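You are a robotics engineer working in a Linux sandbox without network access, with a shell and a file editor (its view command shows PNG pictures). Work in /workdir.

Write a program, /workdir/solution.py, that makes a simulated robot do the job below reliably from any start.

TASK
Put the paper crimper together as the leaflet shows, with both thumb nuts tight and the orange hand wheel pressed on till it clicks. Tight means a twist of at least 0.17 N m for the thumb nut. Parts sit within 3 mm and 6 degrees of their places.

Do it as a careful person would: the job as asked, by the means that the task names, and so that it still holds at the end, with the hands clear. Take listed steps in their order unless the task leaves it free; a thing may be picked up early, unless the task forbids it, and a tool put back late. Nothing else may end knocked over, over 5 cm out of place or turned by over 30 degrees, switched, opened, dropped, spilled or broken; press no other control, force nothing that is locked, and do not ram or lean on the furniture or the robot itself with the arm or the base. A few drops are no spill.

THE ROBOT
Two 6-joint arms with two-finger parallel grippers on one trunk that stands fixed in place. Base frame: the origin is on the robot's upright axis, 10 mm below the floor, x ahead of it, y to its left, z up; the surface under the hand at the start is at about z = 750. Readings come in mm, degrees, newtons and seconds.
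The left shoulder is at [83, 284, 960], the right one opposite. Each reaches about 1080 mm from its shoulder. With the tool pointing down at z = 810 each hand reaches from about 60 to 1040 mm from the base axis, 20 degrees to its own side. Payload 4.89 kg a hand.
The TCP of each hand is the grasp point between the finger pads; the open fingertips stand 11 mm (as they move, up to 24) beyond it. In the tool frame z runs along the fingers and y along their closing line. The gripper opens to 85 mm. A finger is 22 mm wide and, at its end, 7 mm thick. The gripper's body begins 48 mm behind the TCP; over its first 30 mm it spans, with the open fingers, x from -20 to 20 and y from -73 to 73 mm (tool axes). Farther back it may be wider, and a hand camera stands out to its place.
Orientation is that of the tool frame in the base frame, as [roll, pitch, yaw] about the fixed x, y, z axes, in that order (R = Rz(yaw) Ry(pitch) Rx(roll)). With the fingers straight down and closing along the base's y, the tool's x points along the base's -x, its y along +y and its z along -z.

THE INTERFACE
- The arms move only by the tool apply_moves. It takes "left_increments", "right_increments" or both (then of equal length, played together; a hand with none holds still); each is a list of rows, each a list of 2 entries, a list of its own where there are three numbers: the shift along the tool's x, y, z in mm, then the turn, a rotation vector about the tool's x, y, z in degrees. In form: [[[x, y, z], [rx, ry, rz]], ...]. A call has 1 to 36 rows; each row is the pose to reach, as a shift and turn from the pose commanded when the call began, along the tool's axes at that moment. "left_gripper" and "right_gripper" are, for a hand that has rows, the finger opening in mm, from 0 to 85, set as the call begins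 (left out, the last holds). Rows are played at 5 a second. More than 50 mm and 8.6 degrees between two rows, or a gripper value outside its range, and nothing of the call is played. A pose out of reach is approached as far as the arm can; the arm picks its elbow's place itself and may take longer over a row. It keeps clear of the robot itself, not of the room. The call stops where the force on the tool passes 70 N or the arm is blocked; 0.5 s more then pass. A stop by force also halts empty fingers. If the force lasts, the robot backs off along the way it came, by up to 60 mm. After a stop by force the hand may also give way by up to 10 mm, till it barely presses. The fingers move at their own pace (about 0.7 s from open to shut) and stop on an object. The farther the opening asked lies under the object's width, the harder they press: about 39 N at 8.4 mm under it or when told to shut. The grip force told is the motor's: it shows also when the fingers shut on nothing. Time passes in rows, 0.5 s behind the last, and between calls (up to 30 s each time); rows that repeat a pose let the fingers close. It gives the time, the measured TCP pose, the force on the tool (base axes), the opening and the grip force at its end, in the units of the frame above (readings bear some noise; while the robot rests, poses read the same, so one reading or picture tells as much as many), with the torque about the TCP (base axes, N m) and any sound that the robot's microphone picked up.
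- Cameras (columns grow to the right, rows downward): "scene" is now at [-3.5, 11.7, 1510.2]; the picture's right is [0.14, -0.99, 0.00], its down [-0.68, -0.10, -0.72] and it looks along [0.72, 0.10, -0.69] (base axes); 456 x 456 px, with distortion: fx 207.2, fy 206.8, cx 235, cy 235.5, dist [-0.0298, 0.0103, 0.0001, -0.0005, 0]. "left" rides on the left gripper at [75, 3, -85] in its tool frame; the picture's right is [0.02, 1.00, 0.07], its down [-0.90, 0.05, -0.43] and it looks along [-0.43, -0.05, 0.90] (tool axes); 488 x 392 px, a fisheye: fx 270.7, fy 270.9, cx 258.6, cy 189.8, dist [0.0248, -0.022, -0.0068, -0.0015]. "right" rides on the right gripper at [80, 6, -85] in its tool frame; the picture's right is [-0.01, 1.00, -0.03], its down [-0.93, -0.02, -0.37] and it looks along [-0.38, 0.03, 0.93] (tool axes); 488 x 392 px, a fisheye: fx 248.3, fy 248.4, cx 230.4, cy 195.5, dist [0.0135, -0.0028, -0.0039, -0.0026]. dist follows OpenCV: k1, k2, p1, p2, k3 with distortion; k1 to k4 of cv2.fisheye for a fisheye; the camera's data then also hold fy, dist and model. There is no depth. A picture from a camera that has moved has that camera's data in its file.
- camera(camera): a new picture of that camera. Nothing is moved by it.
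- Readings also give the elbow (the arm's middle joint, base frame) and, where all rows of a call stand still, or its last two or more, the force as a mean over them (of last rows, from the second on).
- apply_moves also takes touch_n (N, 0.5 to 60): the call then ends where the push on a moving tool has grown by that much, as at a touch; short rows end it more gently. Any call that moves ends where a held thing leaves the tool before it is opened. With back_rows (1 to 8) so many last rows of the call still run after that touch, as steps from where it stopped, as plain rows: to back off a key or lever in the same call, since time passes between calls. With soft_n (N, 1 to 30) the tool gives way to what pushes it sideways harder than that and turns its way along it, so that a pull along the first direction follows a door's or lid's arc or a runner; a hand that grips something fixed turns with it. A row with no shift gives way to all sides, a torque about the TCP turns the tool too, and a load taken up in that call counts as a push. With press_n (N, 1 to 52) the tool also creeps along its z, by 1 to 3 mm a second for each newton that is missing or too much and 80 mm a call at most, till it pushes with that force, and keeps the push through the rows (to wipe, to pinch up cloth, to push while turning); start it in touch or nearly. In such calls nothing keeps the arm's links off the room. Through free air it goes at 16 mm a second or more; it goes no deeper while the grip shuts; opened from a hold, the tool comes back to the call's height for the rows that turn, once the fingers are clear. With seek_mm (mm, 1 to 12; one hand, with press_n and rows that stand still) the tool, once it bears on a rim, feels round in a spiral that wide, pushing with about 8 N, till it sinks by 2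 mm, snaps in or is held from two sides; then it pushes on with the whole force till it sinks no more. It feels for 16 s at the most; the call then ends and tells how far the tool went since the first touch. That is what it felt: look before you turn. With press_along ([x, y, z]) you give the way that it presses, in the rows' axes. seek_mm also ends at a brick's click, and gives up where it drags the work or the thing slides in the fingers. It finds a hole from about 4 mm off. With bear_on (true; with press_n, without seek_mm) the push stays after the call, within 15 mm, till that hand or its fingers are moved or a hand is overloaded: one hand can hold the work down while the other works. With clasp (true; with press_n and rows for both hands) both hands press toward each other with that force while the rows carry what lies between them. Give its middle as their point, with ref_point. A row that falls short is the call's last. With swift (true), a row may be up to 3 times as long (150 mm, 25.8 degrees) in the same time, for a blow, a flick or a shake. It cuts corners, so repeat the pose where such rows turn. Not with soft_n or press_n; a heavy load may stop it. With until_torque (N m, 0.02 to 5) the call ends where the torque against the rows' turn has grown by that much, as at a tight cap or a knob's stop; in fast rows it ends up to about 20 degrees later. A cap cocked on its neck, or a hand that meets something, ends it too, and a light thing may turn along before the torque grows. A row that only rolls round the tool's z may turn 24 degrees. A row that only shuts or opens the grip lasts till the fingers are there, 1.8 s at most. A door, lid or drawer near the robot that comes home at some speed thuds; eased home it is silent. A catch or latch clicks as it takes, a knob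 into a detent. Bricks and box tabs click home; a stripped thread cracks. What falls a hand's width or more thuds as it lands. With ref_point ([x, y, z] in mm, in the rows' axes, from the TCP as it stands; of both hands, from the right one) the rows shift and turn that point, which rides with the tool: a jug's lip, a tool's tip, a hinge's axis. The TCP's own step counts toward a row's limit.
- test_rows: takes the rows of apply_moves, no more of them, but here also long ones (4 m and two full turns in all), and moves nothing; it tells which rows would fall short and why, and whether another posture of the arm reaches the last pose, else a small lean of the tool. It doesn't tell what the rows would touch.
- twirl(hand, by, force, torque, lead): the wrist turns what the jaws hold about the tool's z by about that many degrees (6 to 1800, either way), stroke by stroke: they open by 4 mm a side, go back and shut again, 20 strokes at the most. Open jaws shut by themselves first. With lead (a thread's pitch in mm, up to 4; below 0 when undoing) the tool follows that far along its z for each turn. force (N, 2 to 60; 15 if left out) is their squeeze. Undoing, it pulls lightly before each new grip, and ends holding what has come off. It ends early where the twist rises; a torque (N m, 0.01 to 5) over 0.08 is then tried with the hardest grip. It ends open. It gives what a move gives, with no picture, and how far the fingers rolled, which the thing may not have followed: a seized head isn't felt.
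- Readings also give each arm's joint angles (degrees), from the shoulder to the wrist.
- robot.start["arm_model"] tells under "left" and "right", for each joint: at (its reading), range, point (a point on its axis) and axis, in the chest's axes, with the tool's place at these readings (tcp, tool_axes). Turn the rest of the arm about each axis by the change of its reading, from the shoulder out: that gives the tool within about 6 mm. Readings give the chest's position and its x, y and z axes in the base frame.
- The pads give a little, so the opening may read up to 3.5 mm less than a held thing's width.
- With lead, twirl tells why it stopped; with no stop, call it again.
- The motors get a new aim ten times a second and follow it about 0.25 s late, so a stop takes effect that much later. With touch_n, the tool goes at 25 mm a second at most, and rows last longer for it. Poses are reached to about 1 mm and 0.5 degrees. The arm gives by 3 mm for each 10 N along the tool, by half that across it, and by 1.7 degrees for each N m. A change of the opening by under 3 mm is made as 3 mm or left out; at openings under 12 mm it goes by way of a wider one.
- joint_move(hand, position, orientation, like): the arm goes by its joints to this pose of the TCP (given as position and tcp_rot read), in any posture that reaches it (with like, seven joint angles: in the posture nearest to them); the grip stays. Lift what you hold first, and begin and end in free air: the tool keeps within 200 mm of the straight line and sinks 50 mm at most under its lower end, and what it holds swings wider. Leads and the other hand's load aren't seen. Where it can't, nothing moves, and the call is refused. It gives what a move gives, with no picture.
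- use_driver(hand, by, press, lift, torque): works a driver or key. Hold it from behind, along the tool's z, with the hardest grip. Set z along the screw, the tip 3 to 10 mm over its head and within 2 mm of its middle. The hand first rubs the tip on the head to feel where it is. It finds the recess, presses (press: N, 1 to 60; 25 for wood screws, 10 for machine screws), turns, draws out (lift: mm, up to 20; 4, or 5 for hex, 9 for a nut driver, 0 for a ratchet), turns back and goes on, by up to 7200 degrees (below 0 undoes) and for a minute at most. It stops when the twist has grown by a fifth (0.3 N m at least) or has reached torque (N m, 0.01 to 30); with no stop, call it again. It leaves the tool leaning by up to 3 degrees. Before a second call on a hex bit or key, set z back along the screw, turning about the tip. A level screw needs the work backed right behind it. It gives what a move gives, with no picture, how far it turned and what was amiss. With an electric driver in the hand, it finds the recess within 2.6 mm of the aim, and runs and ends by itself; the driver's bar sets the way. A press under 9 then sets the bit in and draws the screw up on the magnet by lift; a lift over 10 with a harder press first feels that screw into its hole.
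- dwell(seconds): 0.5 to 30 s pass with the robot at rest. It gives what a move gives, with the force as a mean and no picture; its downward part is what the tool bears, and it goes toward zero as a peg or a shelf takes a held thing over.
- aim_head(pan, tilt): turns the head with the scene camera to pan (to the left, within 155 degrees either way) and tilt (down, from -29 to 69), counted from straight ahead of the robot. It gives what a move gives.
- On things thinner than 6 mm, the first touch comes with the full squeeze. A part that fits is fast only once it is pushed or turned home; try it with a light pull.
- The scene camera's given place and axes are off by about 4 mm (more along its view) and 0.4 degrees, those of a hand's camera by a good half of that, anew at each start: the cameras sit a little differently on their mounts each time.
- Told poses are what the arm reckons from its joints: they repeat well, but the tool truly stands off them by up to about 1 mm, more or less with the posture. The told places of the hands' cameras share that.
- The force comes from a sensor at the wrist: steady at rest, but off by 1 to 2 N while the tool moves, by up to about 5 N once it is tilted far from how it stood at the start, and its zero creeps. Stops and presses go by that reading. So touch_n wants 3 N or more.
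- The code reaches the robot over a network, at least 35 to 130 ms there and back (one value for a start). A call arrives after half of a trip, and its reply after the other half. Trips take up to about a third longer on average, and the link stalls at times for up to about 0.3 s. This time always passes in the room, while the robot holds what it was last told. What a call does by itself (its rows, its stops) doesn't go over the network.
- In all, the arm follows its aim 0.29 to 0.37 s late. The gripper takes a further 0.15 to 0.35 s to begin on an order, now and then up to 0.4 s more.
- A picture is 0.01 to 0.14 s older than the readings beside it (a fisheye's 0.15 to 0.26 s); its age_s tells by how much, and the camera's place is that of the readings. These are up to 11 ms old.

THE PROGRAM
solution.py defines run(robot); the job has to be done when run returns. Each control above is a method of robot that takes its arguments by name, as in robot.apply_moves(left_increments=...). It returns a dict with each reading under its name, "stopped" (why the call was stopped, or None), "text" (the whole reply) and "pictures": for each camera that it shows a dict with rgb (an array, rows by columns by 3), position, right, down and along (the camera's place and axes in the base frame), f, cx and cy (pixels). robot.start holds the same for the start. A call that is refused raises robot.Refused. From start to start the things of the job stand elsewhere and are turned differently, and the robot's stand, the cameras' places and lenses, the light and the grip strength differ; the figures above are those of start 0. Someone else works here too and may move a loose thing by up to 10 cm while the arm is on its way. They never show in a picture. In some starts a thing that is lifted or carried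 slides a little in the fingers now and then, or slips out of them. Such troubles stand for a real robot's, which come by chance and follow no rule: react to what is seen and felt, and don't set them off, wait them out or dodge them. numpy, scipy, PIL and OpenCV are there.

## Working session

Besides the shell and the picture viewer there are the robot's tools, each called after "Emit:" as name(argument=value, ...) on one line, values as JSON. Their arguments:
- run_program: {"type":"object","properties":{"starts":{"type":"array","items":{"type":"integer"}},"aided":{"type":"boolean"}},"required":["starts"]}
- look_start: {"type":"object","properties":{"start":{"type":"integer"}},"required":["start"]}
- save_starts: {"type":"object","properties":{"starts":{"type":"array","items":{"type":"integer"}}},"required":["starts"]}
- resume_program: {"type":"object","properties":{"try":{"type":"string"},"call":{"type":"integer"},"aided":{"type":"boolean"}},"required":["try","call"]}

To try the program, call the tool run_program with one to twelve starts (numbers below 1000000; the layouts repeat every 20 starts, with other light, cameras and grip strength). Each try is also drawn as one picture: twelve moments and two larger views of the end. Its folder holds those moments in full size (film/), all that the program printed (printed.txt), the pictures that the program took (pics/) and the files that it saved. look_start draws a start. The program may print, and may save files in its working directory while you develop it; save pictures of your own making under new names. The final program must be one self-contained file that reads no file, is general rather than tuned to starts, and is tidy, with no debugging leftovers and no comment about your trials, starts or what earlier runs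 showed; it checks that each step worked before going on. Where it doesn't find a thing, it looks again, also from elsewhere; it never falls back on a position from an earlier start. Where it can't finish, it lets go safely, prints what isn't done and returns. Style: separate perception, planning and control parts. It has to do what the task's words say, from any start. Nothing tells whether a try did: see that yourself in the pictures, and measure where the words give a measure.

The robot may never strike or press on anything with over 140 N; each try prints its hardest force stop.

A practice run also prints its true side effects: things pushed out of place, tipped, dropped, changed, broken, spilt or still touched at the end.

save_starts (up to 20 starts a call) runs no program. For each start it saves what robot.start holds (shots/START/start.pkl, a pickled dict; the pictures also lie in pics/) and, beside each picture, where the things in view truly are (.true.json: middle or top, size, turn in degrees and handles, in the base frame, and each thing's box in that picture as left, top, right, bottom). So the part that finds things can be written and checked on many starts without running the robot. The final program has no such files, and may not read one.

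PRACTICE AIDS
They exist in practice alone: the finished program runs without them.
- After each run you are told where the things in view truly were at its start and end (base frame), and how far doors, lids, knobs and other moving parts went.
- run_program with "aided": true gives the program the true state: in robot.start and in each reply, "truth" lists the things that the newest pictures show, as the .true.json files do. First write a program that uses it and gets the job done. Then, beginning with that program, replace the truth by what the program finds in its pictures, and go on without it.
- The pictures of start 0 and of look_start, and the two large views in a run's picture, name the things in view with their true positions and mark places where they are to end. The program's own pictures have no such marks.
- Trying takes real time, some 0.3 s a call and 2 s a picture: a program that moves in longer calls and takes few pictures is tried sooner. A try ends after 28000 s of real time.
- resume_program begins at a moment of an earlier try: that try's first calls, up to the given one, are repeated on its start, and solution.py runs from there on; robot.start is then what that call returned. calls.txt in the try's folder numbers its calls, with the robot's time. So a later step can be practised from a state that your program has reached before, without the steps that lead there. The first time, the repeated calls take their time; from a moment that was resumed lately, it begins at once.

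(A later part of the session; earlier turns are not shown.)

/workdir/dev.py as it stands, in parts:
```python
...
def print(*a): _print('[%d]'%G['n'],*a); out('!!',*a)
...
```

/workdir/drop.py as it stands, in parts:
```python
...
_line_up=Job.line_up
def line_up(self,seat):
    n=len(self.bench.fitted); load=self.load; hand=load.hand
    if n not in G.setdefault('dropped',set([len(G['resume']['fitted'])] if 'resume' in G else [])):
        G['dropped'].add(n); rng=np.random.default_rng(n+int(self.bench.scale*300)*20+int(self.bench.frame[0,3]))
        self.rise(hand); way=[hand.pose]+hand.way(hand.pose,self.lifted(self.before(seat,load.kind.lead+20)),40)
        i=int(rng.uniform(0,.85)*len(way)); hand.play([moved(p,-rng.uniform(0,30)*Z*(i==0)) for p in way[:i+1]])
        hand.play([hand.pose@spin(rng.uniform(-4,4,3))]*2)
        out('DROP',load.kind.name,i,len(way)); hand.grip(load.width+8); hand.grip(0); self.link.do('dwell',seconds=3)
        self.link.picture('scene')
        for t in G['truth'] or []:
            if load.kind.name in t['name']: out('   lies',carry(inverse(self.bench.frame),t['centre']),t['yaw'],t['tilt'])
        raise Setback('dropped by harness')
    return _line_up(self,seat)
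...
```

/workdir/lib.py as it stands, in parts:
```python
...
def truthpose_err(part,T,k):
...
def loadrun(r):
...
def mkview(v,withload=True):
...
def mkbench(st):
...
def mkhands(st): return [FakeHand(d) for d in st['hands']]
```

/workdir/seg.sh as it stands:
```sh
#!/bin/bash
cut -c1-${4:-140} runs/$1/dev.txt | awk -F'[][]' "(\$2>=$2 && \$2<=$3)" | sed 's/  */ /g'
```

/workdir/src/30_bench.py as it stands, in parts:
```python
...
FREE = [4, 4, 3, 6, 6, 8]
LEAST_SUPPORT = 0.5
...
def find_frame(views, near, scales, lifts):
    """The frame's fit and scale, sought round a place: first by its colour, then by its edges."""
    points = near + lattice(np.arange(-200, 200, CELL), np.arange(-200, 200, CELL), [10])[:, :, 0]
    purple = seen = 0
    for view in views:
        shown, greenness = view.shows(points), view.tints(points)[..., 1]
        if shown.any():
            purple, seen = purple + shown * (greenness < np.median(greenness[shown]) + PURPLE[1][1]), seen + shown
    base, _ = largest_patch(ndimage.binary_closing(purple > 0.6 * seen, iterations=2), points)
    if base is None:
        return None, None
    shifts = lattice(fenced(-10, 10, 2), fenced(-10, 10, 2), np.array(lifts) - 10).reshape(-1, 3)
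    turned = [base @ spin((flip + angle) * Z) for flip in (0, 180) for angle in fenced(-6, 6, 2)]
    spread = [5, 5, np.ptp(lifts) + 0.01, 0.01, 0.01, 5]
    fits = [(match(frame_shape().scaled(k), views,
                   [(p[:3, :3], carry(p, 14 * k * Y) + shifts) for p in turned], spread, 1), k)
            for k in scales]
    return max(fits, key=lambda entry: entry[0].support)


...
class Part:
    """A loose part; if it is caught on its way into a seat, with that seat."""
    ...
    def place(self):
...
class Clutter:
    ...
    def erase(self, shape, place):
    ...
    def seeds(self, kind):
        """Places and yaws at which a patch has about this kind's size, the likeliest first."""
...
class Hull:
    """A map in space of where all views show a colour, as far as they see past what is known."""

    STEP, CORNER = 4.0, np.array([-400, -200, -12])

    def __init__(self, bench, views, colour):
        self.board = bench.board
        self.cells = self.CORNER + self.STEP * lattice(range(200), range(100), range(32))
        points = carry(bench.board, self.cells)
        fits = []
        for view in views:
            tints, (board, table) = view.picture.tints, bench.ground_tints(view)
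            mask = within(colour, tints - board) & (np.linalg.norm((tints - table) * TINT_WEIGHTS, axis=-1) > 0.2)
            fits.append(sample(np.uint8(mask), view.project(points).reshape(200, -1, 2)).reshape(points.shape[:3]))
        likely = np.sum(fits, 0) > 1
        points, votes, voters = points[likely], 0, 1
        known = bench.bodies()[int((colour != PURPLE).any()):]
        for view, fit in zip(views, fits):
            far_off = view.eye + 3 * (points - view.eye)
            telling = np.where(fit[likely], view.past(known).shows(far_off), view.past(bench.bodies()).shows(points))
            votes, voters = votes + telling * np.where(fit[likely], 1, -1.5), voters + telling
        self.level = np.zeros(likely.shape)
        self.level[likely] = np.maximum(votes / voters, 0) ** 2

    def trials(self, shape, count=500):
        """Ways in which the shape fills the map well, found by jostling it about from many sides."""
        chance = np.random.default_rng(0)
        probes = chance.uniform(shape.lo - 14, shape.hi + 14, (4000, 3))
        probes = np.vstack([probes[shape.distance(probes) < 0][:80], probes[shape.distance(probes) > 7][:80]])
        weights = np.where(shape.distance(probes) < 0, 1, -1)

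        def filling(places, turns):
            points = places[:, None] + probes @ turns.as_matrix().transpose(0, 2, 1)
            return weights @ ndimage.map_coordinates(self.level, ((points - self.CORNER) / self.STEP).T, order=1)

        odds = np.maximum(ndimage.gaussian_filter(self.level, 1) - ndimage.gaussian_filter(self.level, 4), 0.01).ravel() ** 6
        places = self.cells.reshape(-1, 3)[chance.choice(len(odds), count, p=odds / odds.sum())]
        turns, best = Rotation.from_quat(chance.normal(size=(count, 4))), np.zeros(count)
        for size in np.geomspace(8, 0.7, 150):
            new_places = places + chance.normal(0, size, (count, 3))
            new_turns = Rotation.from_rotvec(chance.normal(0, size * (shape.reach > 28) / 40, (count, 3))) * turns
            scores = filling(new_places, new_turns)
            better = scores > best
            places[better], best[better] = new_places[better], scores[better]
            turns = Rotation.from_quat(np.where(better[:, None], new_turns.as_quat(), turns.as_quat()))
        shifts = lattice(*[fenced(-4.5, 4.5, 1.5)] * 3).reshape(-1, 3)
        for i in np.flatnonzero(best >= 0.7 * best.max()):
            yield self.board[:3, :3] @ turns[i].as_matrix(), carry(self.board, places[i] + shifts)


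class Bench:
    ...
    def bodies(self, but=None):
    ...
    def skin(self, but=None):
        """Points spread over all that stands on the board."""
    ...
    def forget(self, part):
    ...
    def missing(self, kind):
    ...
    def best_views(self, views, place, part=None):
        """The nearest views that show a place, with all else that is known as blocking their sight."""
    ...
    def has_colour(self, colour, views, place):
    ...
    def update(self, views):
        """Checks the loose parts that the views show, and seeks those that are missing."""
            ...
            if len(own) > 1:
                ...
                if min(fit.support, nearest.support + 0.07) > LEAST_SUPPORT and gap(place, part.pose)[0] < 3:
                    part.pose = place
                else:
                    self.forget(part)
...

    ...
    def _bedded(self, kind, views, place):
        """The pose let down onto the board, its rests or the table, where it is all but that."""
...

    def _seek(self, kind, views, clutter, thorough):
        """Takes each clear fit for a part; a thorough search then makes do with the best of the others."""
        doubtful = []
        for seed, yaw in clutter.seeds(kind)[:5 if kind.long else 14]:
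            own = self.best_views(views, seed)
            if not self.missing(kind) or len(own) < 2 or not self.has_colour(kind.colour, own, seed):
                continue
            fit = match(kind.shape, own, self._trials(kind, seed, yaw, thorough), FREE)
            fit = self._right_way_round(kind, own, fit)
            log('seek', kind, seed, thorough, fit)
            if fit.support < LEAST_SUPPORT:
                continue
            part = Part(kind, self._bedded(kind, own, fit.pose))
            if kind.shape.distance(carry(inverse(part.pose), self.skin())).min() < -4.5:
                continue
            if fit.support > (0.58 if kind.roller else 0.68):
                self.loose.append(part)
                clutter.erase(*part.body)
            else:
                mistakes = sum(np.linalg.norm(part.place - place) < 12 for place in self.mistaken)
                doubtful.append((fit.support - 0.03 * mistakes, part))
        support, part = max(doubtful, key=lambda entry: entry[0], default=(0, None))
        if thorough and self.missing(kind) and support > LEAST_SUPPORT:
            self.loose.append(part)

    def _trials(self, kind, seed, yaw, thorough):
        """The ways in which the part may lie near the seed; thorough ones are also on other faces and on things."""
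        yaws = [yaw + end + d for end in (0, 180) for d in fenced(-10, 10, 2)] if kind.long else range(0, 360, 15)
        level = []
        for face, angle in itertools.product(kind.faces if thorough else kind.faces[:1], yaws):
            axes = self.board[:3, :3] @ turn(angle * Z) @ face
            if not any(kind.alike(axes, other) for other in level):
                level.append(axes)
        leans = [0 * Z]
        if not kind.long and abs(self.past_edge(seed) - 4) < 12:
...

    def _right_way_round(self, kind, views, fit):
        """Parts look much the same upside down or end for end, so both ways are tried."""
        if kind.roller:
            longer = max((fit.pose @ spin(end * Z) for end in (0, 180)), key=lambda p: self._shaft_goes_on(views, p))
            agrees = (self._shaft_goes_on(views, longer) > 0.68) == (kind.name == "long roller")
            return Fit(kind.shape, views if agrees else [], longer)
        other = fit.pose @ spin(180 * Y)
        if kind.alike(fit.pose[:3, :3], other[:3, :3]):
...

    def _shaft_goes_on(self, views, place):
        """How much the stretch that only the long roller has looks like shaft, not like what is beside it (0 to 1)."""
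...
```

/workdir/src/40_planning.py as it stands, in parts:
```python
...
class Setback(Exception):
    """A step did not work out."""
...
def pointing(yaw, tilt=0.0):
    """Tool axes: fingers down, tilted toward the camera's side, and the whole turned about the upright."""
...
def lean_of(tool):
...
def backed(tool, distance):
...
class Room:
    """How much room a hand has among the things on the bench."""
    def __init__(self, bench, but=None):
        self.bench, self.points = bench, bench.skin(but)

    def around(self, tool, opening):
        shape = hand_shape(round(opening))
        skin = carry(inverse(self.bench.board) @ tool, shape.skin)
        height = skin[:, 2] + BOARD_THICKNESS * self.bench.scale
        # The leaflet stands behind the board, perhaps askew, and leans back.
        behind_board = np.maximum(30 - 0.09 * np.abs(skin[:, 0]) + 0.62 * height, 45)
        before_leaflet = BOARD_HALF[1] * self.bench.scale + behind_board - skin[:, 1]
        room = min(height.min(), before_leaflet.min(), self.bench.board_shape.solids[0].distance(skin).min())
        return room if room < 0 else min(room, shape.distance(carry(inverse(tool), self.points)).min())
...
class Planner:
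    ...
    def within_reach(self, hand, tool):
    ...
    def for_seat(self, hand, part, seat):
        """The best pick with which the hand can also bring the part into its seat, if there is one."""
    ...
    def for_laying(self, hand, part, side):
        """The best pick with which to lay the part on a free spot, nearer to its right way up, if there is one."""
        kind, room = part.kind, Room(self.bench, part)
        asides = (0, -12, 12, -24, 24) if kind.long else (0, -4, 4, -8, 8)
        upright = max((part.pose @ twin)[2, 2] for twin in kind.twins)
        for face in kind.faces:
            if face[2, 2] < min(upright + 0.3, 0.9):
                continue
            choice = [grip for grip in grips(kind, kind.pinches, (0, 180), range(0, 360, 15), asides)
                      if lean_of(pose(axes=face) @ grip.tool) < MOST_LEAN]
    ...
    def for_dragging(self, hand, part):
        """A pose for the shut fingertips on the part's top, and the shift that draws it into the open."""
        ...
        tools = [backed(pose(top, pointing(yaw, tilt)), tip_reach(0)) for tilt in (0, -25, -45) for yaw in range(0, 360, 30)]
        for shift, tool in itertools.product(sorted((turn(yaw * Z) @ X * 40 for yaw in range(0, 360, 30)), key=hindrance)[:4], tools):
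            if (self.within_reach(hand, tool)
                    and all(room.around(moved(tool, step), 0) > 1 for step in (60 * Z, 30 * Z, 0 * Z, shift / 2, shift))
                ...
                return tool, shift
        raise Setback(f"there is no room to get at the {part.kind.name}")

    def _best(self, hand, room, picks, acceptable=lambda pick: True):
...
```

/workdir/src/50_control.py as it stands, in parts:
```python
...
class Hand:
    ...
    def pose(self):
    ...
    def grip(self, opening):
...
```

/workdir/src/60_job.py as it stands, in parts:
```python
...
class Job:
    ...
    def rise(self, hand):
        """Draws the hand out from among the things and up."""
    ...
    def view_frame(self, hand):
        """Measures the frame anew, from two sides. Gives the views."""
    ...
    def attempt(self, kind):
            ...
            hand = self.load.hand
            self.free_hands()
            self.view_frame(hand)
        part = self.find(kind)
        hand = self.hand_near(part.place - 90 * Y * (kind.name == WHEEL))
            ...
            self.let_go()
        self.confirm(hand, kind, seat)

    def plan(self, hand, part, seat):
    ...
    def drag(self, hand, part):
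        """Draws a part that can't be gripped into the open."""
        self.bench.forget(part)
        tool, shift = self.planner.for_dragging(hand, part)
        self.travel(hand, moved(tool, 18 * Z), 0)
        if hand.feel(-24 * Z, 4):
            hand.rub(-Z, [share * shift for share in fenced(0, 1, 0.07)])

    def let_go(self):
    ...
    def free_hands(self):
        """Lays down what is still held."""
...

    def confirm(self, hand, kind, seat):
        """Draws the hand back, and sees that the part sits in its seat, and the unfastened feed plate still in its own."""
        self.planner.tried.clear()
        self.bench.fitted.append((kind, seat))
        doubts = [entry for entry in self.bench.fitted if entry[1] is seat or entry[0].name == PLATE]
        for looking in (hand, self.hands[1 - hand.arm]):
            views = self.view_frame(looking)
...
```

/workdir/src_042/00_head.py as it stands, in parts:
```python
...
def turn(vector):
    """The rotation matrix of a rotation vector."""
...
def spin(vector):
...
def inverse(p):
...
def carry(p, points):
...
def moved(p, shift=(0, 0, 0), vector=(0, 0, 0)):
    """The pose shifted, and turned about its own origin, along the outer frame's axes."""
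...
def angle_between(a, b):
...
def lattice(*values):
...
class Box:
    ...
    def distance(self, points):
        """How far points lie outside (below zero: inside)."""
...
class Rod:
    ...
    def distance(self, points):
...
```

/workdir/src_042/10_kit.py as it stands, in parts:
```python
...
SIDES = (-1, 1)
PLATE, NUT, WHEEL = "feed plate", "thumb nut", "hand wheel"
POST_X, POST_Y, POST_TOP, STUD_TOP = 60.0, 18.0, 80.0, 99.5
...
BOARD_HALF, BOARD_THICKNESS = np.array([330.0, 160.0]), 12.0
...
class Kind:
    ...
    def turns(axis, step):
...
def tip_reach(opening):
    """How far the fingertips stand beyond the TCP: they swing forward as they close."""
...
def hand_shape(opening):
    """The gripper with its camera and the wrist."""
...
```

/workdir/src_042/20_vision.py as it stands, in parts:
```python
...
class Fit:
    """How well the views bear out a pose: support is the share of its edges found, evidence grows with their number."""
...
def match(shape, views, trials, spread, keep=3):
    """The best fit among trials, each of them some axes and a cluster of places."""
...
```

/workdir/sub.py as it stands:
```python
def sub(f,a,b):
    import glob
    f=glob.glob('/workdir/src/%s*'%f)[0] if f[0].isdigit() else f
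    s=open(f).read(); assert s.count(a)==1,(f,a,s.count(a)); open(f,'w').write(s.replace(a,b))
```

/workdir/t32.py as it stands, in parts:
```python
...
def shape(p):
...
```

```bash
cd /workdir && python - <<'E'
from sub import sub
sub('30','np.array([-400, -200, -12])','np.array([-340, -180, -8])')
sub('30','lattice(range(200), range(100), range(32))','lattice(range(170), range(83), range(31))')
sub('30','.reshape(200, -1, 2)','.reshape(len(points), -1, 2)')
sub('30','''"""Ways in which the shape fills the map well, found by jostling it about from many sides."""''','''"""Places, each with ways in which the shape fills the map there, found by jostling it about."""''')
sub('30','''        for i in np.flatnonzero(best >= 0.7 * best.max()):
            yield self.board[:3, :3] @ turns[i].as_matrix(), carry(self.board, places[i] + shifts)
''','''        left = best > 0.6 * best.max()
        while left.any():
            seed = places[np.argmax(best * left)]
            group = np.flatnonzero(left & (np.linalg.norm(places - seed, axis=1) < shape.reach))
            left[group] = False
            yield carry(self.board, seed), [(self.board[:3, :3] @ turns[i].as_matrix(), carry(self.board, places[i] + shifts))
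                                            for i in group]
''')
s=open('src/30_bench.py').read()
a=s.index('    def _seek(self'); b=s.index('    def _trials(self')
s=s[:a]+'''    def _seek(self, kind, views, clutter, thorough):
        """Takes each clear fit for a part; a thorough search then makes do with the best of the others."""
        doubtful = []
        for seed, trials, at_any_angle in self._candidates(kind, views, clutter, thorough):
            own = self.best_views(views, seed)
            if not self.missing(kind) or len(own) < 2 or not self.has_colour(kind.colour, own, seed):
                continue
            fit = self._right_way_round(kind, own, match(kind.shape, own, trials, FREE, 10 if at_any_angle else 3))
            log('seek', kind, seed, thorough + at_any_angle, fit)
            support = fit.support - 0.06 * at_any_angle
            if support < LEAST_SUPPORT:
                continue
            part = Part(kind, self._bedded(kind, own, fit.pose))
            if kind.shape.distance(carry(inverse(part.pose), self.skin())).min() < -4.5:
                continue
            if support > (0.62 if kind.roller else 0.68):
                self.loose.append(part)
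                clutter.erase(*part.body)
            else:
                mistakes = sum(np.linalg.norm(part.place - place) < 12 for place in self.mistaken)
                doubtful.append((support - 0.03 * mistakes, part))
        support, part = max(doubtful, key=lambda entry: entry[0], default=(0, None))
        if thorough and self.missing(kind) and support > LEAST_SUPPORT:
            self.loose.append(part)

    def _candidates(self, kind, views, clutter, thorough):
        """Places to look at, the ways in which the part may lie there, and whether these are at any angle."""
        for seed, yaw in clutter.seeds(kind)[:5 if kind.long else 14]:
            yield seed, self._trials(kind, seed, yaw, thorough), False
        if thorough and self.missing(kind):
            for seed, trials in Hull(self, views, kind.colour).trials(kind.shape):
                yield seed, trials, True

'''+s[b:]
open('src/30_bench.py','w').write(s)
sub('30','''            longer = max((fit.pose @ spin(end * Z) for end in (0, 180)), key=lambda p: self._shaft_goes_on(views, p))
            agrees = (self._shaft_goes_on(views, longer) > 0.68) == (kind.name == "long roller")
            return Fit(kind.shape, views if agrees else [], longer)
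''','''            longer = self._long_end_ahead(views, fit.pose)
            only_one = sum(self.missing(other) for other in self.kinds if other.roller) == 1
            agrees = (self._shaft_goes_on(views, longer) > 0.68) == (kind.name == LONG_ROLLER)
            return Fit(kind.shape, views if only_one or agrees else [], longer)
''')
sub('30','''    def _shaft_goes_on(self''','''    def _long_end_ahead(self, views, place):
        return max(place, place @ spin(180 * Z), key=lambda p: self._shaft_goes_on(views, p))

    def _shaft_goes_on(self''')
sub('30','''                    part.pose = place
''','''                    part.pose = self._long_end_ahead(own, place) if part.kind.name == LONG_ROLLER else place
''')
sub('10','PLATE, NUT, WHEEL = "feed plate", "thumb nut"','PLATE, LONG_ROLLER, NUT, WHEEL = "feed plate", "long roller", "thumb nut"')
sub('40','''        """The best pick with which to lay the part on a free spot, nearer to its right way up, if there is one."""''','''        """The best pick with which to lay the part on a free spot, as near to its right way up as can be."""''')
sub('40','''        upright = max((part.pose @ twin)[2, 2] for twin in kind.twins)
''','')
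sub('40','''            if face[2, 2] < min(upright + 0.3, 0.9):
                continue
''','')
E
cat > t61.py <<'E'
exec(open('lib.py').read())
def case(r,n0,n1,name,which=None):
    global log
    D=loadrun(r); vs=[v for v in D['views'] if n0<=v['n']<=n1][:7]
    st=vs[2]['state']; B=mkbench(st); K=B.K[name]; views=[mkview(v) for v in vs]; t=time.time(); L=[]
    def log(what,*a):
        if what=='seek': L.append((round(float(a[3].support),2),int(a[2])))
    if which is not None: B.loose.remove(sorted([p for p in B.loose if p.kind is K],key=lambda p:p.place[1]*(2*vs[0]['arm']-1))[0])
    old=list(B.loose); B.update(views); new=[p for p in B.loose if p not in old]; t1=time.time()
    print(r,name,sorted(L)[::-1][:3],'t %.0f'%(t1-t))
    for p in new:
        tr,e=truthpose_err(p,[t for v in vs for t in v['truth']],0); h=mkhands(st)[int(p.place[1]<B.board[1,3])]; P=Planner(B)
        a=P.for_seat(h,p,p.kind.seats[0]); b=a or P.for_laying(h,p,h.side)
        print('   ',p.kind.name,tr['name'],'err %.1f'%e,'pitch %.0f tilt %.0f'%(angle_between(p.pose[:3,0],Z),angle_between(p.pose[:3,2],Z)),tr['tilt'],bool(a),b and (round(lean_of(b.tool)),b.grip.tool[:3,3]),'t %.0f'%(time.time()-t1),flush=True)
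    return B,views,new,vs
if __name__=='__main__':
    if sys.argv[1]=='a': case('045_start3',342,400,'long roller'),case('045_start12',373,430,'long roller'),case('045_start16',326,400,'long roller')
    else: case('045_start9',222,260,'brass bearing'),case('045_start9',262,290,'brass bearing'),case('045_start9',306,330,'brass bearing'),case('045_start0',340,360,PLATE),case('045_start18',540,560,'short roller')
E
(timeout 560 python t61.py b > o2.txt 2>&1 &) ; timeout 560 python t61.py a > o1.txt 2>&1; cat o1.txt o2.txt
```

```text
045_start3 long roller [(0.8, 2), (0.61, 1), (0.61, 0)] t 31
    long roller long roller err 0.4 pitch 70 tilt 131 70 True (20, array([ 0.  ,  0.  , 16.86])) t 1
045_start12 long roller [(0.66, 2), (0.45, 2), (0.4, 2)] t 27
    long roller long roller err 0.2 pitch 36 tilt 67 38 True (54, array([ 0.  ,  0.  , 16.84])) t 1
045_start16 long roller [(0.76, 2), (0.57, 1), (0.57, 1)] t 28
    long roller long roller err 0.7 pitch 115 tilt 101 115 True (37, array([ 0.  ,  0.  , 18.88])) t 1
```

```bash
cd /workdir && sleep 45; cat o2.txt; ps aux | grep t61 | head -3
```

```text
045_start9 brass bearing [(0.83, 0)] t 3
    brass bearing brass bearing err 0.9 pitch 90 tilt 180 180 False None t 88
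045_start9 brass bearing [(0.88, 0)] t 2
    brass bearing brass bearing err 0.7 pitch 90 tilt 180 180 False (30, array([ -0.  ,  12.02, -20.81])) t 38
045_start9 brass bearing [(0.74, 0)] t 2
    brass bearing brass bearing err 0.7 pitch 90 tilt 180 180 False (30, array([ -0.  ,   5.84, -26.11])) t 4
agent     9151  0.0  0.0   7696  3224 ?        S    21:01   0:00 timeout 560 python t61.py b
agent     9178  0.0  0.0   4320  2644 ?        S    21:03   0:00 grep t61
```

```bash
cd /workdir && cat o2.txt | tail -4; python - <<'E'
from sub import sub
sub('40','''        self.bench, self.points = bench, bench.skin(but)
''','''        self.bench, self.points = bench, bench.skin(but)
        self.back_edge = BOARD_HALF[1] * bench.scale
        self.free_up_to = max([self.back_edge + 45]
                              + [carry(inverse(bench.board) @ place, shape.skin)[:, 1].max() + 4 for shape, place in bench.bodies()])
''')
sub('40','''        behind_board = np.maximum(30 - 0.09 * np.abs(skin[:, 0]) + 0.62 * height, 45)
        before_leaflet = BOARD_HALF[1] * self.bench.scale + behind_board - skin[:, 1]
''','''        leaflet = self.back_edge + 30 - 0.09 * np.abs(skin[:, 0]) + 0.62 * height
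        before_leaflet = np.maximum(leaflet, self.free_up_to) - skin[:, 1]
''')
sub('40','''        for shift, tool in itertools.product(sorted((turn(yaw * Z) @ X * 40 for yaw in range(0, 360, 30)), key=hindrance)[:4], tools):
''','''        shifts = [turn(yaw * Z) @ X * length for yaw in range(0, 360, 30) for length in (20, 40)]
        for shift, tool in itertools.product(sorted(shifts, key=hindrance)[:6], tools):
''')
sub('60','''        self.bench.forget(part)
        tool, shift = self.planner.for_dragging(hand, part)
''','''        tool, shift = self.planner.for_dragging(hand, part)
        self.bench.forget(part)
        if tool is None:
            raise Setback("there is no room to get at it")
''')
sub('40','''        raise Setback(f"there is no room to get at the {part.kind.name}")
''','''        return None, None
''')
sub('60','''            self.free_hands()
            self.view_frame(hand)
''','''            self.free_hands()
            self.inspect(hand)
''')
sub('60','''        self.confirm(hand, kind, seat)
''','''        self.planner.tried.clear()
        self.bench.fitted.append((kind, seat))
        self.inspect(hand, seat)
''')
sub('60','''    def confirm(self, hand, kind, seat):
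        """Draws the hand back, and sees that the part sits in its seat, and the unfastened feed plate still in its own."""
        self.planner.tried.clear()
        self.bench.fitted.append((kind, seat))
''','''    def inspect(self, hand, seat=None):
        """Draws the hand back, and sees that this seat is filled and the unfastened feed plate still sits in its own."""
''')
sub('drop.py','''        self.rise(hand); way''','''        if rng.uniform()>(0,0,0,.5,.5,0,.5,.7,0,1,1,.7,1)[n]: return _line_up(self,seat)
        self.rise(hand); way''')
sub('drop.py','rng.uniform(0,.85)','.8*rng.uniform()**1.5')
E
cat > t59.py <<'E'
exec(open('t61.py').read().split('if __name__')[0])
B,views,new,vs=case('045_start18',540,560,'short roller'); p=new[0]; h=mkhands(vs[0]['state'])[1]; P=Planner(B)
tool,s=P.for_dragging(h,p); print(lean_of(tool),s)
for f in (.5,1):
    p.pose=moved(p.pose,s/2); a=P.for_seat(h,p,p.kind.seats[0]); print(a and lean_of(a.tool))
E
python t59.py
```

```text
045_start9 brass bearing [(0.88, 0)] t 2
    brass bearing brass bearing err 0.7 pitch 90 tilt 180 180 False (30, array([ -0.  ,  12.02, -20.81])) t 38
045_start9 brass bearing [(0.74, 0)] t 2
    brass bearing brass bearing err 0.7 pitch 90 tilt 180 180 False (30, array([ -0.  ,   5.84, -26.11])) t 4
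045_start18 short roller [(0.68, 0), (0.48, 0), (0.44, 0)] t 4
    short roller short roller err 1.5 pitch 90 tilt 0 90 False None t 3Traceback (most recent call last):
  File "/workdir/t59.py", line 3, in <module>
    tool,s=P.for_dragging(h,p); print(lean_of(tool),s)
                                      ~~~~~~~^^^^^^
  File "/workdir/src/40_planning.py", line 42, in lean_of
    return angle_between(tool[:3, 2], -Z)
                         ~~~~^^^^^^^
TypeError: 'NoneType' object is not subscriptable
```

```bash
cd /workdir && cat o2.txt | tail -4;cat > t59.py <<'E'
exec(open('t61.py').read().split('if __name__')[0])
B,views,new,vs=case('045_start18',540,560,'short roller'); p=new[0]; h=mkhands(vs[0]['state'])[1]; P=Planner(B)
room=Room(B,p); print(room.free_up_to,room.back_edge,carry(inverse(B.board),p.place))
for tilt in (-25,-45):
    tool=backed(pose(p.place+11*Z,pointing(0,tilt)),24); print(tool[:3,2],P.within_reach(h,tool),room.around(tool,0),carry(inverse(B.board)@tool,hand_shape(0).skin)[:,1].max())
for t in [t for v in vs for t in v['truth'] if 'leaf' in t['name']][:1]: print(t,B.board)
E
python t59.py
```

```text
045_start0 feed plate [(0.76, 0)] t 2
    feed plate feed plate err 1.7 pitch 90 tilt 0 0 False None t 43
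045_start18 short roller [(0.68, 0), (0.48, 0), (0.44, 0)] t 4
    short roller short roller err 1.5 pitch 90 tilt 0 90 False None t 3
045_start18 short roller [(0.68, 0), (0.48, 0), (0.44, 0)] t 3
    short roller short roller err 1.5 pitch 90 tilt 0 90 False None t 3
219.2527831567661 148.4198585247368 [ 96.21 203.7   -0.37]
[ 0.42  0.   -0.91] True -0.45026249483726133 214.35341447335867
[ 0.71  0.   -0.71] True -9.843099258851174 212.17128367793566
{'name': 'leaflet', 'centre': [827.0, 96.0, 866.0], 'size': [420.0, 193.0, 265.0], 'yaw': -77.0, 'tilt': 0, 'foot_top_z': [733.0, 999.0]} [[  0.11   0.99   0.   520.76]
 [ -0.99   0.11  -0.    73.3 ]
 [ -0.    -0.     1.   744.33]
 [  0.     0.     0.     1.  ]]
```

```bash
cd /workdir && python - <<'E'
from sub import sub
sub('40','''        tools = [backed(pose(top, pointing(yaw, tilt)), tip_reach(0)) for tilt in (0, -25, -45) for yaw in range(0, 360, 30)]
''','''        ways = range(0, 360, 45)
        leans = [0 * Z] + [turn(yaw * Z) @ X * angle for angle in (20, 40) for yaw in ways]
        tools = [backed(pose(top, turn(lean) @ pointing(yaw)), tip_reach(0)) for lean in leans for yaw in ways]
''')
E
cat > t59.py <<'E'
exec(open('t61.py').read().split('if __name__')[0])
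B,views,new,vs=case('045_start18',540,560,'short roller'); p=new[0]; h=mkhands(vs[0]['state'])[1]; P=Planner(B)
tool,s=P.for_dragging(h,p); print(lean_of(tool),s)
for f in (.5,1):
    p.pose=moved(p.pose,s/2); a=P.for_seat(h,p,p.kind.seats[0]); print(a and lean_of(a.tool))
E
python t59.py;  DROP=1 python mk.py
```

```text
045_start18 short roller [(0.68, 0), (0.48, 0), (0.44, 0)] t 4
    short roller short roller err 1.5 pitch 90 tilt 0 90 False None t 3
40.00000000013657 [ 0. 40.  0.]
None
None
```

Emit:
run_program(starts=[1,5,8,11,13,17], aided=true)

```text
start 1: the program ran to its end; ended at 1095 s after 488 calls; force stops 0; side effects: crimper idle on the floor; picture: runs/046_start1/film.png
truly, at the start (base frame, mm): brass bearing middle [408.0, -121.0, 756.0], turned -11.0 degrees; brass bearing middle [595.0, 17.0, 756.0], turned -147.0 degrees; white bearing middle [443.0, 209.0, 761.0], turned -28.0 degrees; white bearing middle [616.0, 124.0, 761.0], turned -11.0 degrees; black bearing middle [430.0, 253.0, 757.0], turned 174.0 degrees; black bearing middle [302.0, 4.0, 751.0], turned 127.0 degrees; long roller middle [521.0, 214.0, 765.0], turned -2.0 degrees; short roller middle [588.0, 219.0, 765.0], turned -2.0 degrees; crimper bridge middle [575.0, -209.0, 760.0], turned -109.0 degrees; feed plate middle [479.0, -181.0, 761.0], turned 80.0 degrees; hand wheel middle [374.0, -293.0, 759.0], turned 85.0 degrees; thumb nut middle [417.0, -228.0, 756.0], turned 54.0 degrees; thumb nut middle [399.0, -13.0, 756.0], turned -173.0 degrees; crimper frame middle [496.0, 1.0, 797.0], turned -92.0 degrees; leaflet middle [771.0, -83.0, 871.0], turned -87.0 degrees; blue project board middle [471.0, 2.0, 752.0], turned -92.0 degrees
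truly, at the end (base frame, mm): brass bearing middle [507.0, -57.0, 781.0], turned -92.0 degrees; brass bearing middle [512.0, 59.0, 781.0], turned -92.0 degrees; white bearing middle [512.0, 59.0, 799.0], turned -91.0 degrees; white bearing middle [508.0, -56.0, 799.0], turned 88.0 degrees; black bearing middle [396.0, 262.0, 757.0], turned 108.0 degrees; black bearing middle [299.0, 12.0, 747.0], turned -45.0 degrees; long roller middle [509.0, -6.0, 787.0], turned -2.0 degrees; crimper bridge middle [575.0, -209.0, 760.0], turned -109.0 degrees; feed plate middle [465.0, 3.0, 799.0], turned 88.0 degrees; hand wheel middle [374.0, -293.0, 759.0], turned 85.0 degrees; thumb nut middle [417.0, -227.0, 756.0], turned 54.0 degrees; thumb nut middle [399.0, -13.0, 756.0], turned -173.0 degrees; crimper frame middle [496.0, 2.0, 797.0], turned -92.0 degrees; blue project board middle [471.0, 2.0, 752.0], turned -92.0 degrees
[161] long roller: dropped by harness
[306] short roller: dropped by harness
[369] short roller: none is to be seen
[428] short roller: none is to be seen
[487] short roller: none is to be seen
[487] Not finished: the short roller could not be fitted. Still to be fitted: short roller, black bearing, black bearing, bridge, thumb nut, thumb nut, hand wheel.

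start 5: the program ran to its end; ended at 1803 s after 939 calls; force stops 0; side effects: none; picture: runs/046_start5/film.png
truly, at the start (base frame, mm): brass bearing middle [471.0, 263.0, 764.0], turned 20.0 degrees; brass bearing middle [389.0, 261.0, 764.0], turned -122.0 degrees; white bearing middle [466.0, 12.0, 769.0], turned -160.0 degrees; white bearing middle [439.0, 219.0, 769.0], turned -92.0 degrees; black bearing middle [438.0, -146.0, 765.0], turned -3.0 degrees; black bearing middle [484.0, 203.0, 765.0], turned -119.0 degrees; long roller middle [551.0, 210.0, 768.0], turned -1.0 degrees; short roller middle [638.0, 212.0, 772.0], turned 178.0 degrees; crimper bridge middle [620.0, -249.0, 768.0], turned -90.0 degrees; feed plate middle [528.0, -201.0, 769.0], turned -95.0 degrees; hand wheel middle [378.0, -20.0, 767.0], turned 155.0 degrees; thumb nut middle [522.0, -114.0, 764.0], turned 63.0 degrees; thumb nut middle [637.0, -104.0, 764.0], turned -110.0 degrees; crimper frame middle [544.0, -13.0, 806.0], turned -92.0 degrees; blue project board middle [518.0, -13.0, 759.0], turned -92.0 degrees; leaflet middle [831.0, -39.0, 877.0], turned -86.0 degrees
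truly, at the end (base frame, mm): brass bearing middle [559.0, -76.0, 789.0], turned 90.0 degrees; brass bearing middle [560.0, 44.0, 789.0], turned -90.0 degrees; white bearing middle [560.0, 44.0, 808.0], turned 90.0 degrees; white bearing middle [559.0, -76.0, 808.0], turned -90.0 degrees; black bearing middle [559.0, -75.0, 828.0], turned 90.0 degrees; long roller middle [559.0, -23.0, 796.0], turned 0.0 degrees; crimper bridge middle [560.0, -16.0, 840.0], turned -90.0 degrees; feed plate middle [513.0, -16.0, 808.0], turned -90.0 degrees; hand wheel middle [378.0, -20.0, 767.0], turned 155.0 degrees; thumb nut middle [554.0, -22.0, 851.0], turned 62.0 degrees; thumb nut middle [541.0, -76.0, 851.0], turned -154.0 degrees; crimper frame middle [545.0, -16.0, 806.0], turned -90.0 degrees; blue project board middle [518.0, -13.0, 759.0], turned -92.0 degrees
[78] feed plate: it has slid in the fingers
[81] feed plate: the right hand was stopped: stopped in row 5 (right hand): the held thing left the tool; the commanded pose is now the measured one
[285] white bearing: it does not go into its seat
[334] white bearing: it is not where it was
[419] black bearing: dropped by harness
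[544] bridge: dropped by harness
[613] thumb nut: dropped by harness
[713] thumb nut: dropped by harness
[776] thumb nut: none is to be seen
[835] thumb nut: none is to be seen
[879] thumb nut: there is no room to get at it
[938] thumb nut: none is to be seen
[938] Not finished: the thumb nut could not be fitted. Still to be fitted: thumb nut, hand wheel.

start 8: the program ran to its end; ended at 2134 s after 1024 calls; force stops 0; side effects: crimper bridge was dropped, not set down; crimper idle was dropped, not set down; crimper drive was dropped, not set down; picture: runs/046_start8/film.png
truly, at the start (base frame, mm): brass bearing middle [512.0, 290.0, 751.0], turned -50.0 degrees; brass bearing middle [454.0, 42.0, 751.0], turned -136.0 degrees; white bearing middle [669.0, 4.0, 756.0], turned -78.0 degrees; white bearing middle [700.0, 148.0, 756.0], turned 3.0 degrees; black bearing middle [438.0, -95.0, 752.0], turned -129.0 degrees; black bearing middle [383.0, 276.0, 747.0], turned -98.0 degrees; long roller middle [592.0, 217.0, 759.0], turned 3.0 degrees; short roller middle [659.0, 227.0, 759.0], turned 3.0 degrees; crimper bridge middle [675.0, -243.0, 755.0], turned -109.0 degrees; feed plate middle [581.0, -196.0, 756.0], turned 96.0 degrees; hand wheel middle [597.0, -310.0, 754.0], turned 65.0 degrees; thumb nut middle [467.0, -232.0, 751.0], turned -133.0 degrees; thumb nut middle [511.0, -214.0, 751.0], turned -135.0 degrees; leaflet middle [852.0, -87.0, 865.0], turned -85.0 degrees; crimper frame middle [585.0, 1.0, 792.0], turned -87.0 degrees; blue project board middle [560.0, 0.0, 746.0], turned -87.0 degrees
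truly, at the end (base frame, mm): brass bearing middle [595.0, 61.0, 776.0], turned -86.0 degrees; white bearing middle [595.0, 61.0, 794.0], turned -86.0 degrees; white bearing middle [602.0, -55.0, 794.0], turned 94.0 degrees; black bearing middle [602.0, -55.0, 813.0], turned -86.0 degrees; long roller middle [599.0, -4.0, 782.0], turned 4.0 degrees; crimper bridge middle [598.0, 3.0, 826.0], turned -86.0 degrees; feed plate middle [553.0, 0.0, 794.0], turned 94.0 degrees; hand wheel middle [604.0, -78.0, 782.0], turned 4.0 degrees; thumb nut middle [612.0, 62.0, 836.0], turned -62.0 degrees; thumb nut middle [585.0, -56.0, 836.0], turned 144.0 degrees; crimper frame middle [585.0, 2.0, 792.0], turned -86.0 degrees; blue project board middle [560.0, 0.0, 746.0], turned -87.0 degrees
[165] long roller: dropped by harness
[300] short roller: dropped by harness
[398] black bearing: it is not where it was
[466] bridge: dropped by harness
[534] thumb nut: dropped by harness
[632] thumb nut: dropped by harness
[650] thumb nut: there is no room to get at it
[664] thumb nut: there is no room to get at it
[678] thumb nut: there is no room to get at it
[692] thumb nut: there is no room to get at it
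[706] thumb nut: there is no room to get at it
[746] thumb nut: it is not between the fingers
[902] hand wheel: dropped by harness

start 11: the program ran to its end; ended at 2301 s after 1168 calls; force stops 0; side effects: crimper drive was dropped, not set down; crimper bridge was dropped, not set down; crimper idle was dropped, not set down; picture: runs/046_start11/film.png
truly, at the start (base frame, mm): brass bearing middle [455.0, 272.0, 765.0], turned -109.0 degrees; brass bearing middle [360.0, -70.0, 765.0], turned -119.0 degrees; white bearing middle [351.0, 43.0, 770.0], turned -137.0 degrees; white bearing middle [438.0, 189.0, 770.0], turned -156.0 degrees; black bearing middle [346.0, 151.0, 766.0], turned 167.0 degrees; black bearing middle [314.0, 251.0, 760.0], turned 88.0 degrees; long roller middle [524.0, 234.0, 773.0], turned -2.0 degrees; short roller middle [594.0, 240.0, 769.0], turned -142.0 degrees; crimper bridge middle [569.0, -227.0, 769.0], turned 39.0 degrees; feed plate middle [483.0, -170.0, 770.0], turned -95.0 degrees; hand wheel middle [427.0, -283.0, 768.0], turned 141.0 degrees; thumb nut middle [394.0, 115.0, 765.0], turned -44.0 degrees; thumb nut middle [401.0, 72.0, 765.0], turned -146.0 degrees; leaflet middle [784.0, 14.0, 879.0], turned -90.0 degrees; crimper frame middle [500.0, 16.0, 807.0], turned -92.0 degrees; blue project board middle [474.0, 17.0, 760.0], turned -92.0 degrees
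truly, at the end (base frame, mm): brass bearing middle [516.0, 76.0, 790.0], turned -92.0 degrees; white bearing middle [516.0, 76.0, 809.0], turned -92.0 degrees; white bearing middle [511.0, -43.0, 809.0], turned -92.0 degrees; black bearing middle [511.0, -43.0, 829.0], turned 88.0 degrees; long roller middle [513.0, 10.0, 797.0], turned -2.0 degrees; crimper bridge middle [514.0, 16.0, 841.0], turned 88.0 degrees; feed plate middle [467.0, 18.0, 808.0], turned -92.0 degrees; hand wheel middle [510.0, -65.0, 797.0], turned 178.0 degrees; thumb nut middle [533.0, 75.0, 852.0], turned 18.0 degrees; thumb nut middle [494.0, -42.0, 852.0], turned 18.0 degrees; crimper frame middle [500.0, 17.0, 807.0], turned -92.0 degrees; blue project board middle [474.0, 17.0, 760.0], turned -92.0 degrees
[118] brass bearing: it is not between the fingers
[185] long roller: dropped by harness
[259] white bearing: dropped by harness
[370] short roller: dropped by harness
[443] black bearing: dropped by harness
[565] bridge: dropped by harness
[598] bridge: it has slid in the fingers
[613] bridge: it is not where it was
[665] thumb nut: dropped by harness
[696] thumb nut: the left hand was stopped: stopped in row 8 (left hand): the held thing left the tool; the commanded pose is now the measured one
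[893] thumb nut: the left hand was stopped: stopped in row 5 (left hand): the held thing left the tool; the commanded pose is now the measured one
[998] hand wheel: dropped by harness
[1038] hand wheel: the right hand was stopped: stopped in row 18 (right hand): the held thing left the tool; the commanded pose is now the measured one
[1097] hand wheel: it is not where it was

start 13: the program ran to its end; ended at 1759 s after 849 calls; force stops 0; side effects: none; picture: runs/046_start13/film.png
truly, at the start (base frame, mm): brass bearing middle [505.0, 8.0, 764.0], turned 127.0 degrees; brass bearing middle [582.0, 218.0, 764.0], turned 73.0 degrees; white bearing middle [742.0, 20.0, 768.0], turned -22.0 degrees; white bearing middle [484.0, -157.0, 768.0], turned -33.0 degrees; black bearing middle [562.0, 272.0, 764.0], turned 44.0 degrees; black bearing middle [465.0, 66.0, 764.0], turned 162.0 degrees; long roller middle [659.0, 227.0, 772.0], turned -1.0 degrees; short roller middle [727.0, 234.0, 772.0], turned 179.0 degrees; crimper bridge middle [705.0, -221.0, 767.0], turned 70.0 degrees; feed plate middle [628.0, -191.0, 769.0], turned -82.0 degrees; hand wheel middle [467.0, -205.0, 766.0], turned -160.0 degrees; thumb nut middle [548.0, -155.0, 764.0], turned 27.0 degrees; thumb nut middle [536.0, -56.0, 764.0], turned -68.0 degrees; crimper frame middle [639.0, 11.0, 805.0], turned -91.0 degrees; blue project board middle [613.0, 11.0, 759.0], turned -91.0 degrees
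truly, at the end (base frame, mm): brass bearing middle [652.0, 69.0, 789.0], turned 90.0 degrees; white bearing middle [653.0, -48.0, 807.0], turned -90.0 degrees; black bearing middle [652.0, -48.0, 827.0], turned 91.0 degrees; long roller middle [652.0, 3.0, 795.0], turned 0.0 degrees; crimper bridge middle [652.0, 10.0, 839.0], turned 91.0 degrees; feed plate middle [606.0, 10.0, 807.0], turned -90.0 degrees; hand wheel middle [653.0, -71.0, 795.0], turned -179.0 degrees; thumb nut middle [669.0, 69.0, 850.0], turned 162.0 degrees; thumb nut middle [635.0, -48.0, 850.0], turned 175.0 degrees; crimper frame middle [638.0, 10.0, 805.0], turned -90.0 degrees; blue project board middle [614.0, 11.0, 759.0], turned -91.0 degrees
[94] brass bearing: it has slid in the fingers
[186] long roller: dropped by harness
[220] long roller: it has slid in the fingers
[347] short roller: dropped by harness
[414] black bearing: the left hand was stopped: stopped in row 7 (left hand): the held thing left the tool; the commanded pose is now the measured one
[516] bridge: dropped by harness
[584] thumb nut: dropped by harness
[678] thumb nut: it has slid in the fingers
[777] hand wheel: dropped by harness

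start 17: the program ran to its end; ended at 2415 s after 1176 calls; force stops 0; side effects: none; picture: runs/046_start17/film.png
truly, at the start (base frame, mm): brass bearing middle [624.0, 293.0, 760.0], turned -172.0 degrees; brass bearing middle [550.0, 65.0, 760.0], turned -24.0 degrees; white bearing middle [622.0, 110.0, 765.0], turned -31.0 degrees; white bearing middle [769.0, 112.0, 765.0], turned 43.0 degrees; black bearing middle [583.0, 219.0, 761.0], turned 106.0 degrees; black bearing middle [518.0, 140.0, 761.0], turned -102.0 degrees; long roller middle [672.0, 212.0, 764.0], turned 13.0 degrees; short roller middle [767.0, 217.0, 769.0], turned 178.0 degrees; crimper bridge middle [746.0, -202.0, 764.0], turned 103.0 degrees; feed plate middle [659.0, -174.0, 765.0], turned -95.0 degrees; hand wheel middle [608.0, -263.0, 763.0], turned 10.0 degrees; thumb nut middle [522.0, -206.0, 760.0], turned 165.0 degrees; thumb nut middle [759.0, -74.0, 760.0], turned -9.0 degrees; crimper frame middle [676.0, 4.0, 800.0], turned -92.0 degrees; blue project board middle [651.0, 5.0, 756.0], turned -92.0 degrees
truly, at the end (base frame, mm): white bearing middle [678.0, -99.0, 802.0], turned 79.0 degrees; black bearing middle [677.0, -98.0, 821.0], turned -101.0 degrees; long roller middle [687.0, -51.0, 791.0], turned -11.0 degrees; crimper bridge middle [688.0, -43.0, 833.0], turned 79.0 degrees; feed plate middle [645.0, -34.0, 802.0], turned -100.0 degrees; hand wheel middle [673.0, -122.0, 791.0], turned 169.0 degrees; thumb nut middle [715.0, 10.0, 843.0], turned 172.0 degrees; thumb nut middle [661.0, -95.0, 843.0], turned -73.0 degrees; crimper frame middle [675.0, -40.0, 800.0], turned -101.0 degrees; blue project board middle [652.0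, 5.0, 756.0], turned -92.0 degrees
[151] brass bearing: it is not between the fingers
[355] black bearing: dropped by harness
[391] black bearing: it has slid in the fingers
[454] black bearing: it has slid in the fingers
[470] black bearing: it is not where it was
[510] black bearing: it does not go into its seat
[579] bridge: dropped by harness
[641] thumb nut: the right hand was stopped: stopped in row 9 (right hand): the held thing left the tool; the commanded pose is now the measured one
[824] hand wheel: dropped by harness
[864] hand wheel: the right hand was stopped: stopped in row 19 (right hand): the held thing left the tool; the commanded pose is now the measured one
[866] hand wheel: the hand wheel has left the fingers
[965] hand wheel: it is not where it was
[1014] hand wheel: the right hand was stopped: stopped in row 7 (right hand): the held thing left the tool; the commanded pose is now the measured one
[1029] hand wheel: the frame is not to be seen
[1041] hand wheel: the frame is not to be seen
[1053] hand wheel: the frame is not to be seen
[1065] hand wheel: the frame is not to be seen
[1077] hand wheel: the frame is not to be seen
[1089] hand wheel: the frame is not to be seen
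[1101] hand wheel: the frame is not to be seen
```

```bash
cd /workdir && ./seg.sh 046_start17 820 1180 135 | grep -v "ATTEMPT\|at seat\| bed\|press \|lies 0" | head -90
```

```text
[824] lies [252.4 -61.5 9.8] 7.0 0
[824] !! hand wheel: dropped by harness
[828] frame [0.6 0.1] -0.4 sup 0.67
[832] frame [-0.2 0.2] -0.0 sup 0.66
[842] seek hand wheel [ 612.8 -246.8 763.5] 0 sup 0.83 tilt 1
[853] TAKE hand wheel right [ 613.8 -247. 762.6] lean 25 hold [-0. 0. 20.7] open 54 w 38.9/39.6 err [-1. 0. -0.2] 
[854] held hand wheel [-0.6 0.1 -0. ] [ 0. -0.1 -0. ] sup 0.84 w 38.9
[857] held hand wheel [-0.9 0.1 -0. ] [ 0. 0. -0.] sup 0.84 w 38.9
[857] stands 0.39 0.62
[862] frame [-0.4 -0.1] 0.4 sup 0.66
[864] apply_moves 1728.2 ['heard: thud', 'stopped in row 19 (right hand): the held thing left the tool; the commanded pose is now th
[864] !! hand wheel: the right hand was stopped: stopped in row 19 (right hand): the held thing left the tool; the commanded pose is no
[866] !! hand wheel: the hand wheel has left the fingers
[871] frame [0.6 0.1] -0.4 sup 0.64
[871] seated feed plate sup 0.70 [-0.1 -0.8 1.9] [ 0.4 -2.1 1.9] 3.1
[876] frame [-0.4 0.1] 0.3 sup 0.65
[876] seated feed plate sup 0.69 [-0.4 -0.5 0. ] [0.6 0.3 1.9] 0.2
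[880] frame [-0.1 -0.2] -0.1 sup 0.68
[890] seek hand wheel [ 680.3 -127.8 764.4] 0 sup 0.53 tilt 6
[890] seek hand wheel [ 679.4 -125.8 772.2] 1 sup 0.85 tilt 91
[904] TAKE hand wheel right [ 679.1 -124.9 772.9] lean 5 hold [ 0. 0. 19.2] open 54 w 39.2/39.6 err [-0.3 -0.2 0.1] LAY
[937] unreachable [ 524.5 -223.8 788.6] [ 649.5 -159.9 985.7] row 5, 6, 7 (row 5: joint 6 at its end (1 is at the shoulder)
[952] TAKE hand wheel right [ 525.3 -228.9 772.9] lean 35 hold [ 0. 0. 23.7] open 54 w 38.9/39.6 err [ 0.3 0.5 -0.1] LAY
[965] check hand wheel [ 525. -227.2 762.1] sup 0.82 0.84 [-0.1 -0.5 -4.4] [-0.1 -0.1 -0. ]
[965] seek hand wheel [ 524.9 -227.7 757.7] 0 sup 0.82 tilt 0
[965] !! hand wheel: it is not where it was
[976] TAKE hand wheel right [ 525.3 -227.7 757.8] lean 25 hold [-0. 0. 23.7] open 54 w 38.9/39.6 err [-0.6 0.1 -0.8] 
[977] held hand wheel [-0.5 0.1 0. ] [-0. 0. 0.] sup 0.78 w 38.9
[980] held hand wheel [-0.7 0. -0. ] [ 0. 0.1 -0. ] sup 0.72 w 38.9
[980] stands 0.45 0.57
[984] held hand wheel [-0.2 0.1 0. ] [-0. 0.1 0. ] sup 0.66 w 38.9
[989] insert hand wheel (0, 0) short 4.0 [ 0.8 -4.5 -0.2]
[1010] pressed 47.01 14.39
[1014] apply_moves 2050.4 ['stopped in row 7 (right hand): the held thing left the tool; the commanded pose is now the measured one'
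[1014] !! hand wheel: the right hand was stopped: stopped in row 7 (right hand): the held thing left the tool; the commanded pose is no
[1021] frame [50.9 13. ] 4.8 sup 0.23
[1025] frame [42.1 6.3] -2.8 sup 0.46
[1029] frame [49.5 15.1] 6.6 sup 0.24
[1029] !! hand wheel: the frame is not to be seen
[1033] frame [ 0.8 -0.7] 2.0 sup 0.22
[1037] frame [42.4 6.1] -2.7 sup 0.45
[1041] frame [ 1.4 -0.8] 1.9 sup 0.24
[1041] !! hand wheel: the frame is not to be seen
[1045] frame [ 1.5 -0.6] 2.1 sup 0.24
[1049] frame [42.4 6. ] -3.1 sup 0.45
[1053] frame [50.6 13.1] 4.6 sup 0.22
[1053] !! hand wheel: the frame is not to be seen
[1057] frame [50.4 14.1] 5.6 sup 0.21
[1061] frame [42.4 5.8] -3.1 sup 0.46
[1065] frame [43.4 22.3] 14.8 sup 0.21
[1065] !! hand wheel: the frame is not to be seen
[1069] frame [ 1.3 -0.6] 1.9 sup 0.23
[1073] frame [38.2 21.9] 14.0 sup 0.28
[1077] frame [ 1.1 -0.7] 2.0 sup 0.23
[1077] !! hand wheel: the frame is not to be seen
[1081] frame [ 1.1 -0.7] 1.9 sup 0.24
[1085] frame [42.6 6. ] -2.8 sup 0.45
[1089] frame [50.7 13.2] 4.9 sup 0.21
[1089] !! hand wheel: the frame is not to be seen
[1093] frame [50.6 14. ] 5.5 sup 0.22
[1097] frame [42.5 6.2] -2.9 sup 0.47
[1101] frame [53.3 26.6] 15.0 sup 0.20
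[1101] !! hand wheel: the frame is not to be seen
[1105] frame [50. 15.] 6.4 sup 0.23
[1109] frame [44.9 1.4] -7.0 sup 0.70
[1113] frame [0.1 0.2] -0.3 sup 0.68
[1123] seek hand wheel [ 689.1 -154.2 762.4] 0 sup 0.85 tilt 1
[1135] TAKE hand wheel right [ 689.1 -153.6 762.9] lean 24 hold [ 0. 0. 19.2] open 54 w 38.9/39.6 err [-0.3 -1.1 -0.6] 
[1136] held hand wheel [-0.3 -0.1 -0. ] [-0. -0.2 0. ] sup 0.87 w 38.9
[1139] held hand wheel [-0.6 0.2 -0. ] [-0. 0.1 0. ] sup 0.84 w 38.9
[1139] stands 0.45 0.65
[1144] frame [-0.1 -0.1] 0.1 sup 0.71
[1147] held hand wheel [-0.2 0.2 -0. ] [-0. 0.1 0. ] sup 0.83 w 38.9
[1151] held hand wheel [-1. 0.3 -0. ] [ 0. 0. -0.] sup 0.70 w 38.9
[1156] insert hand wheel (0, 0) short -0.2 [-0.2 -4.3 -0.7]
[1160] apply_moves 2377.2 ['heard: snap']
[1160] pressed 13.03 1.52
[1170] frame [0.6 0.1] -0.2 sup 0.72
[1170] seated feed plate sup 0.72 [-0.3 -0.3 1.8] [ 0.3 -1.8 1. ] 2.9
[1170] seated hand wheel sup 0.86 [-0.2 -0. 1.1] [ 0. -1.1 -0.2] 0.2
[1175] frame [-0.8 0.1] 0.1 sup 0.70
```

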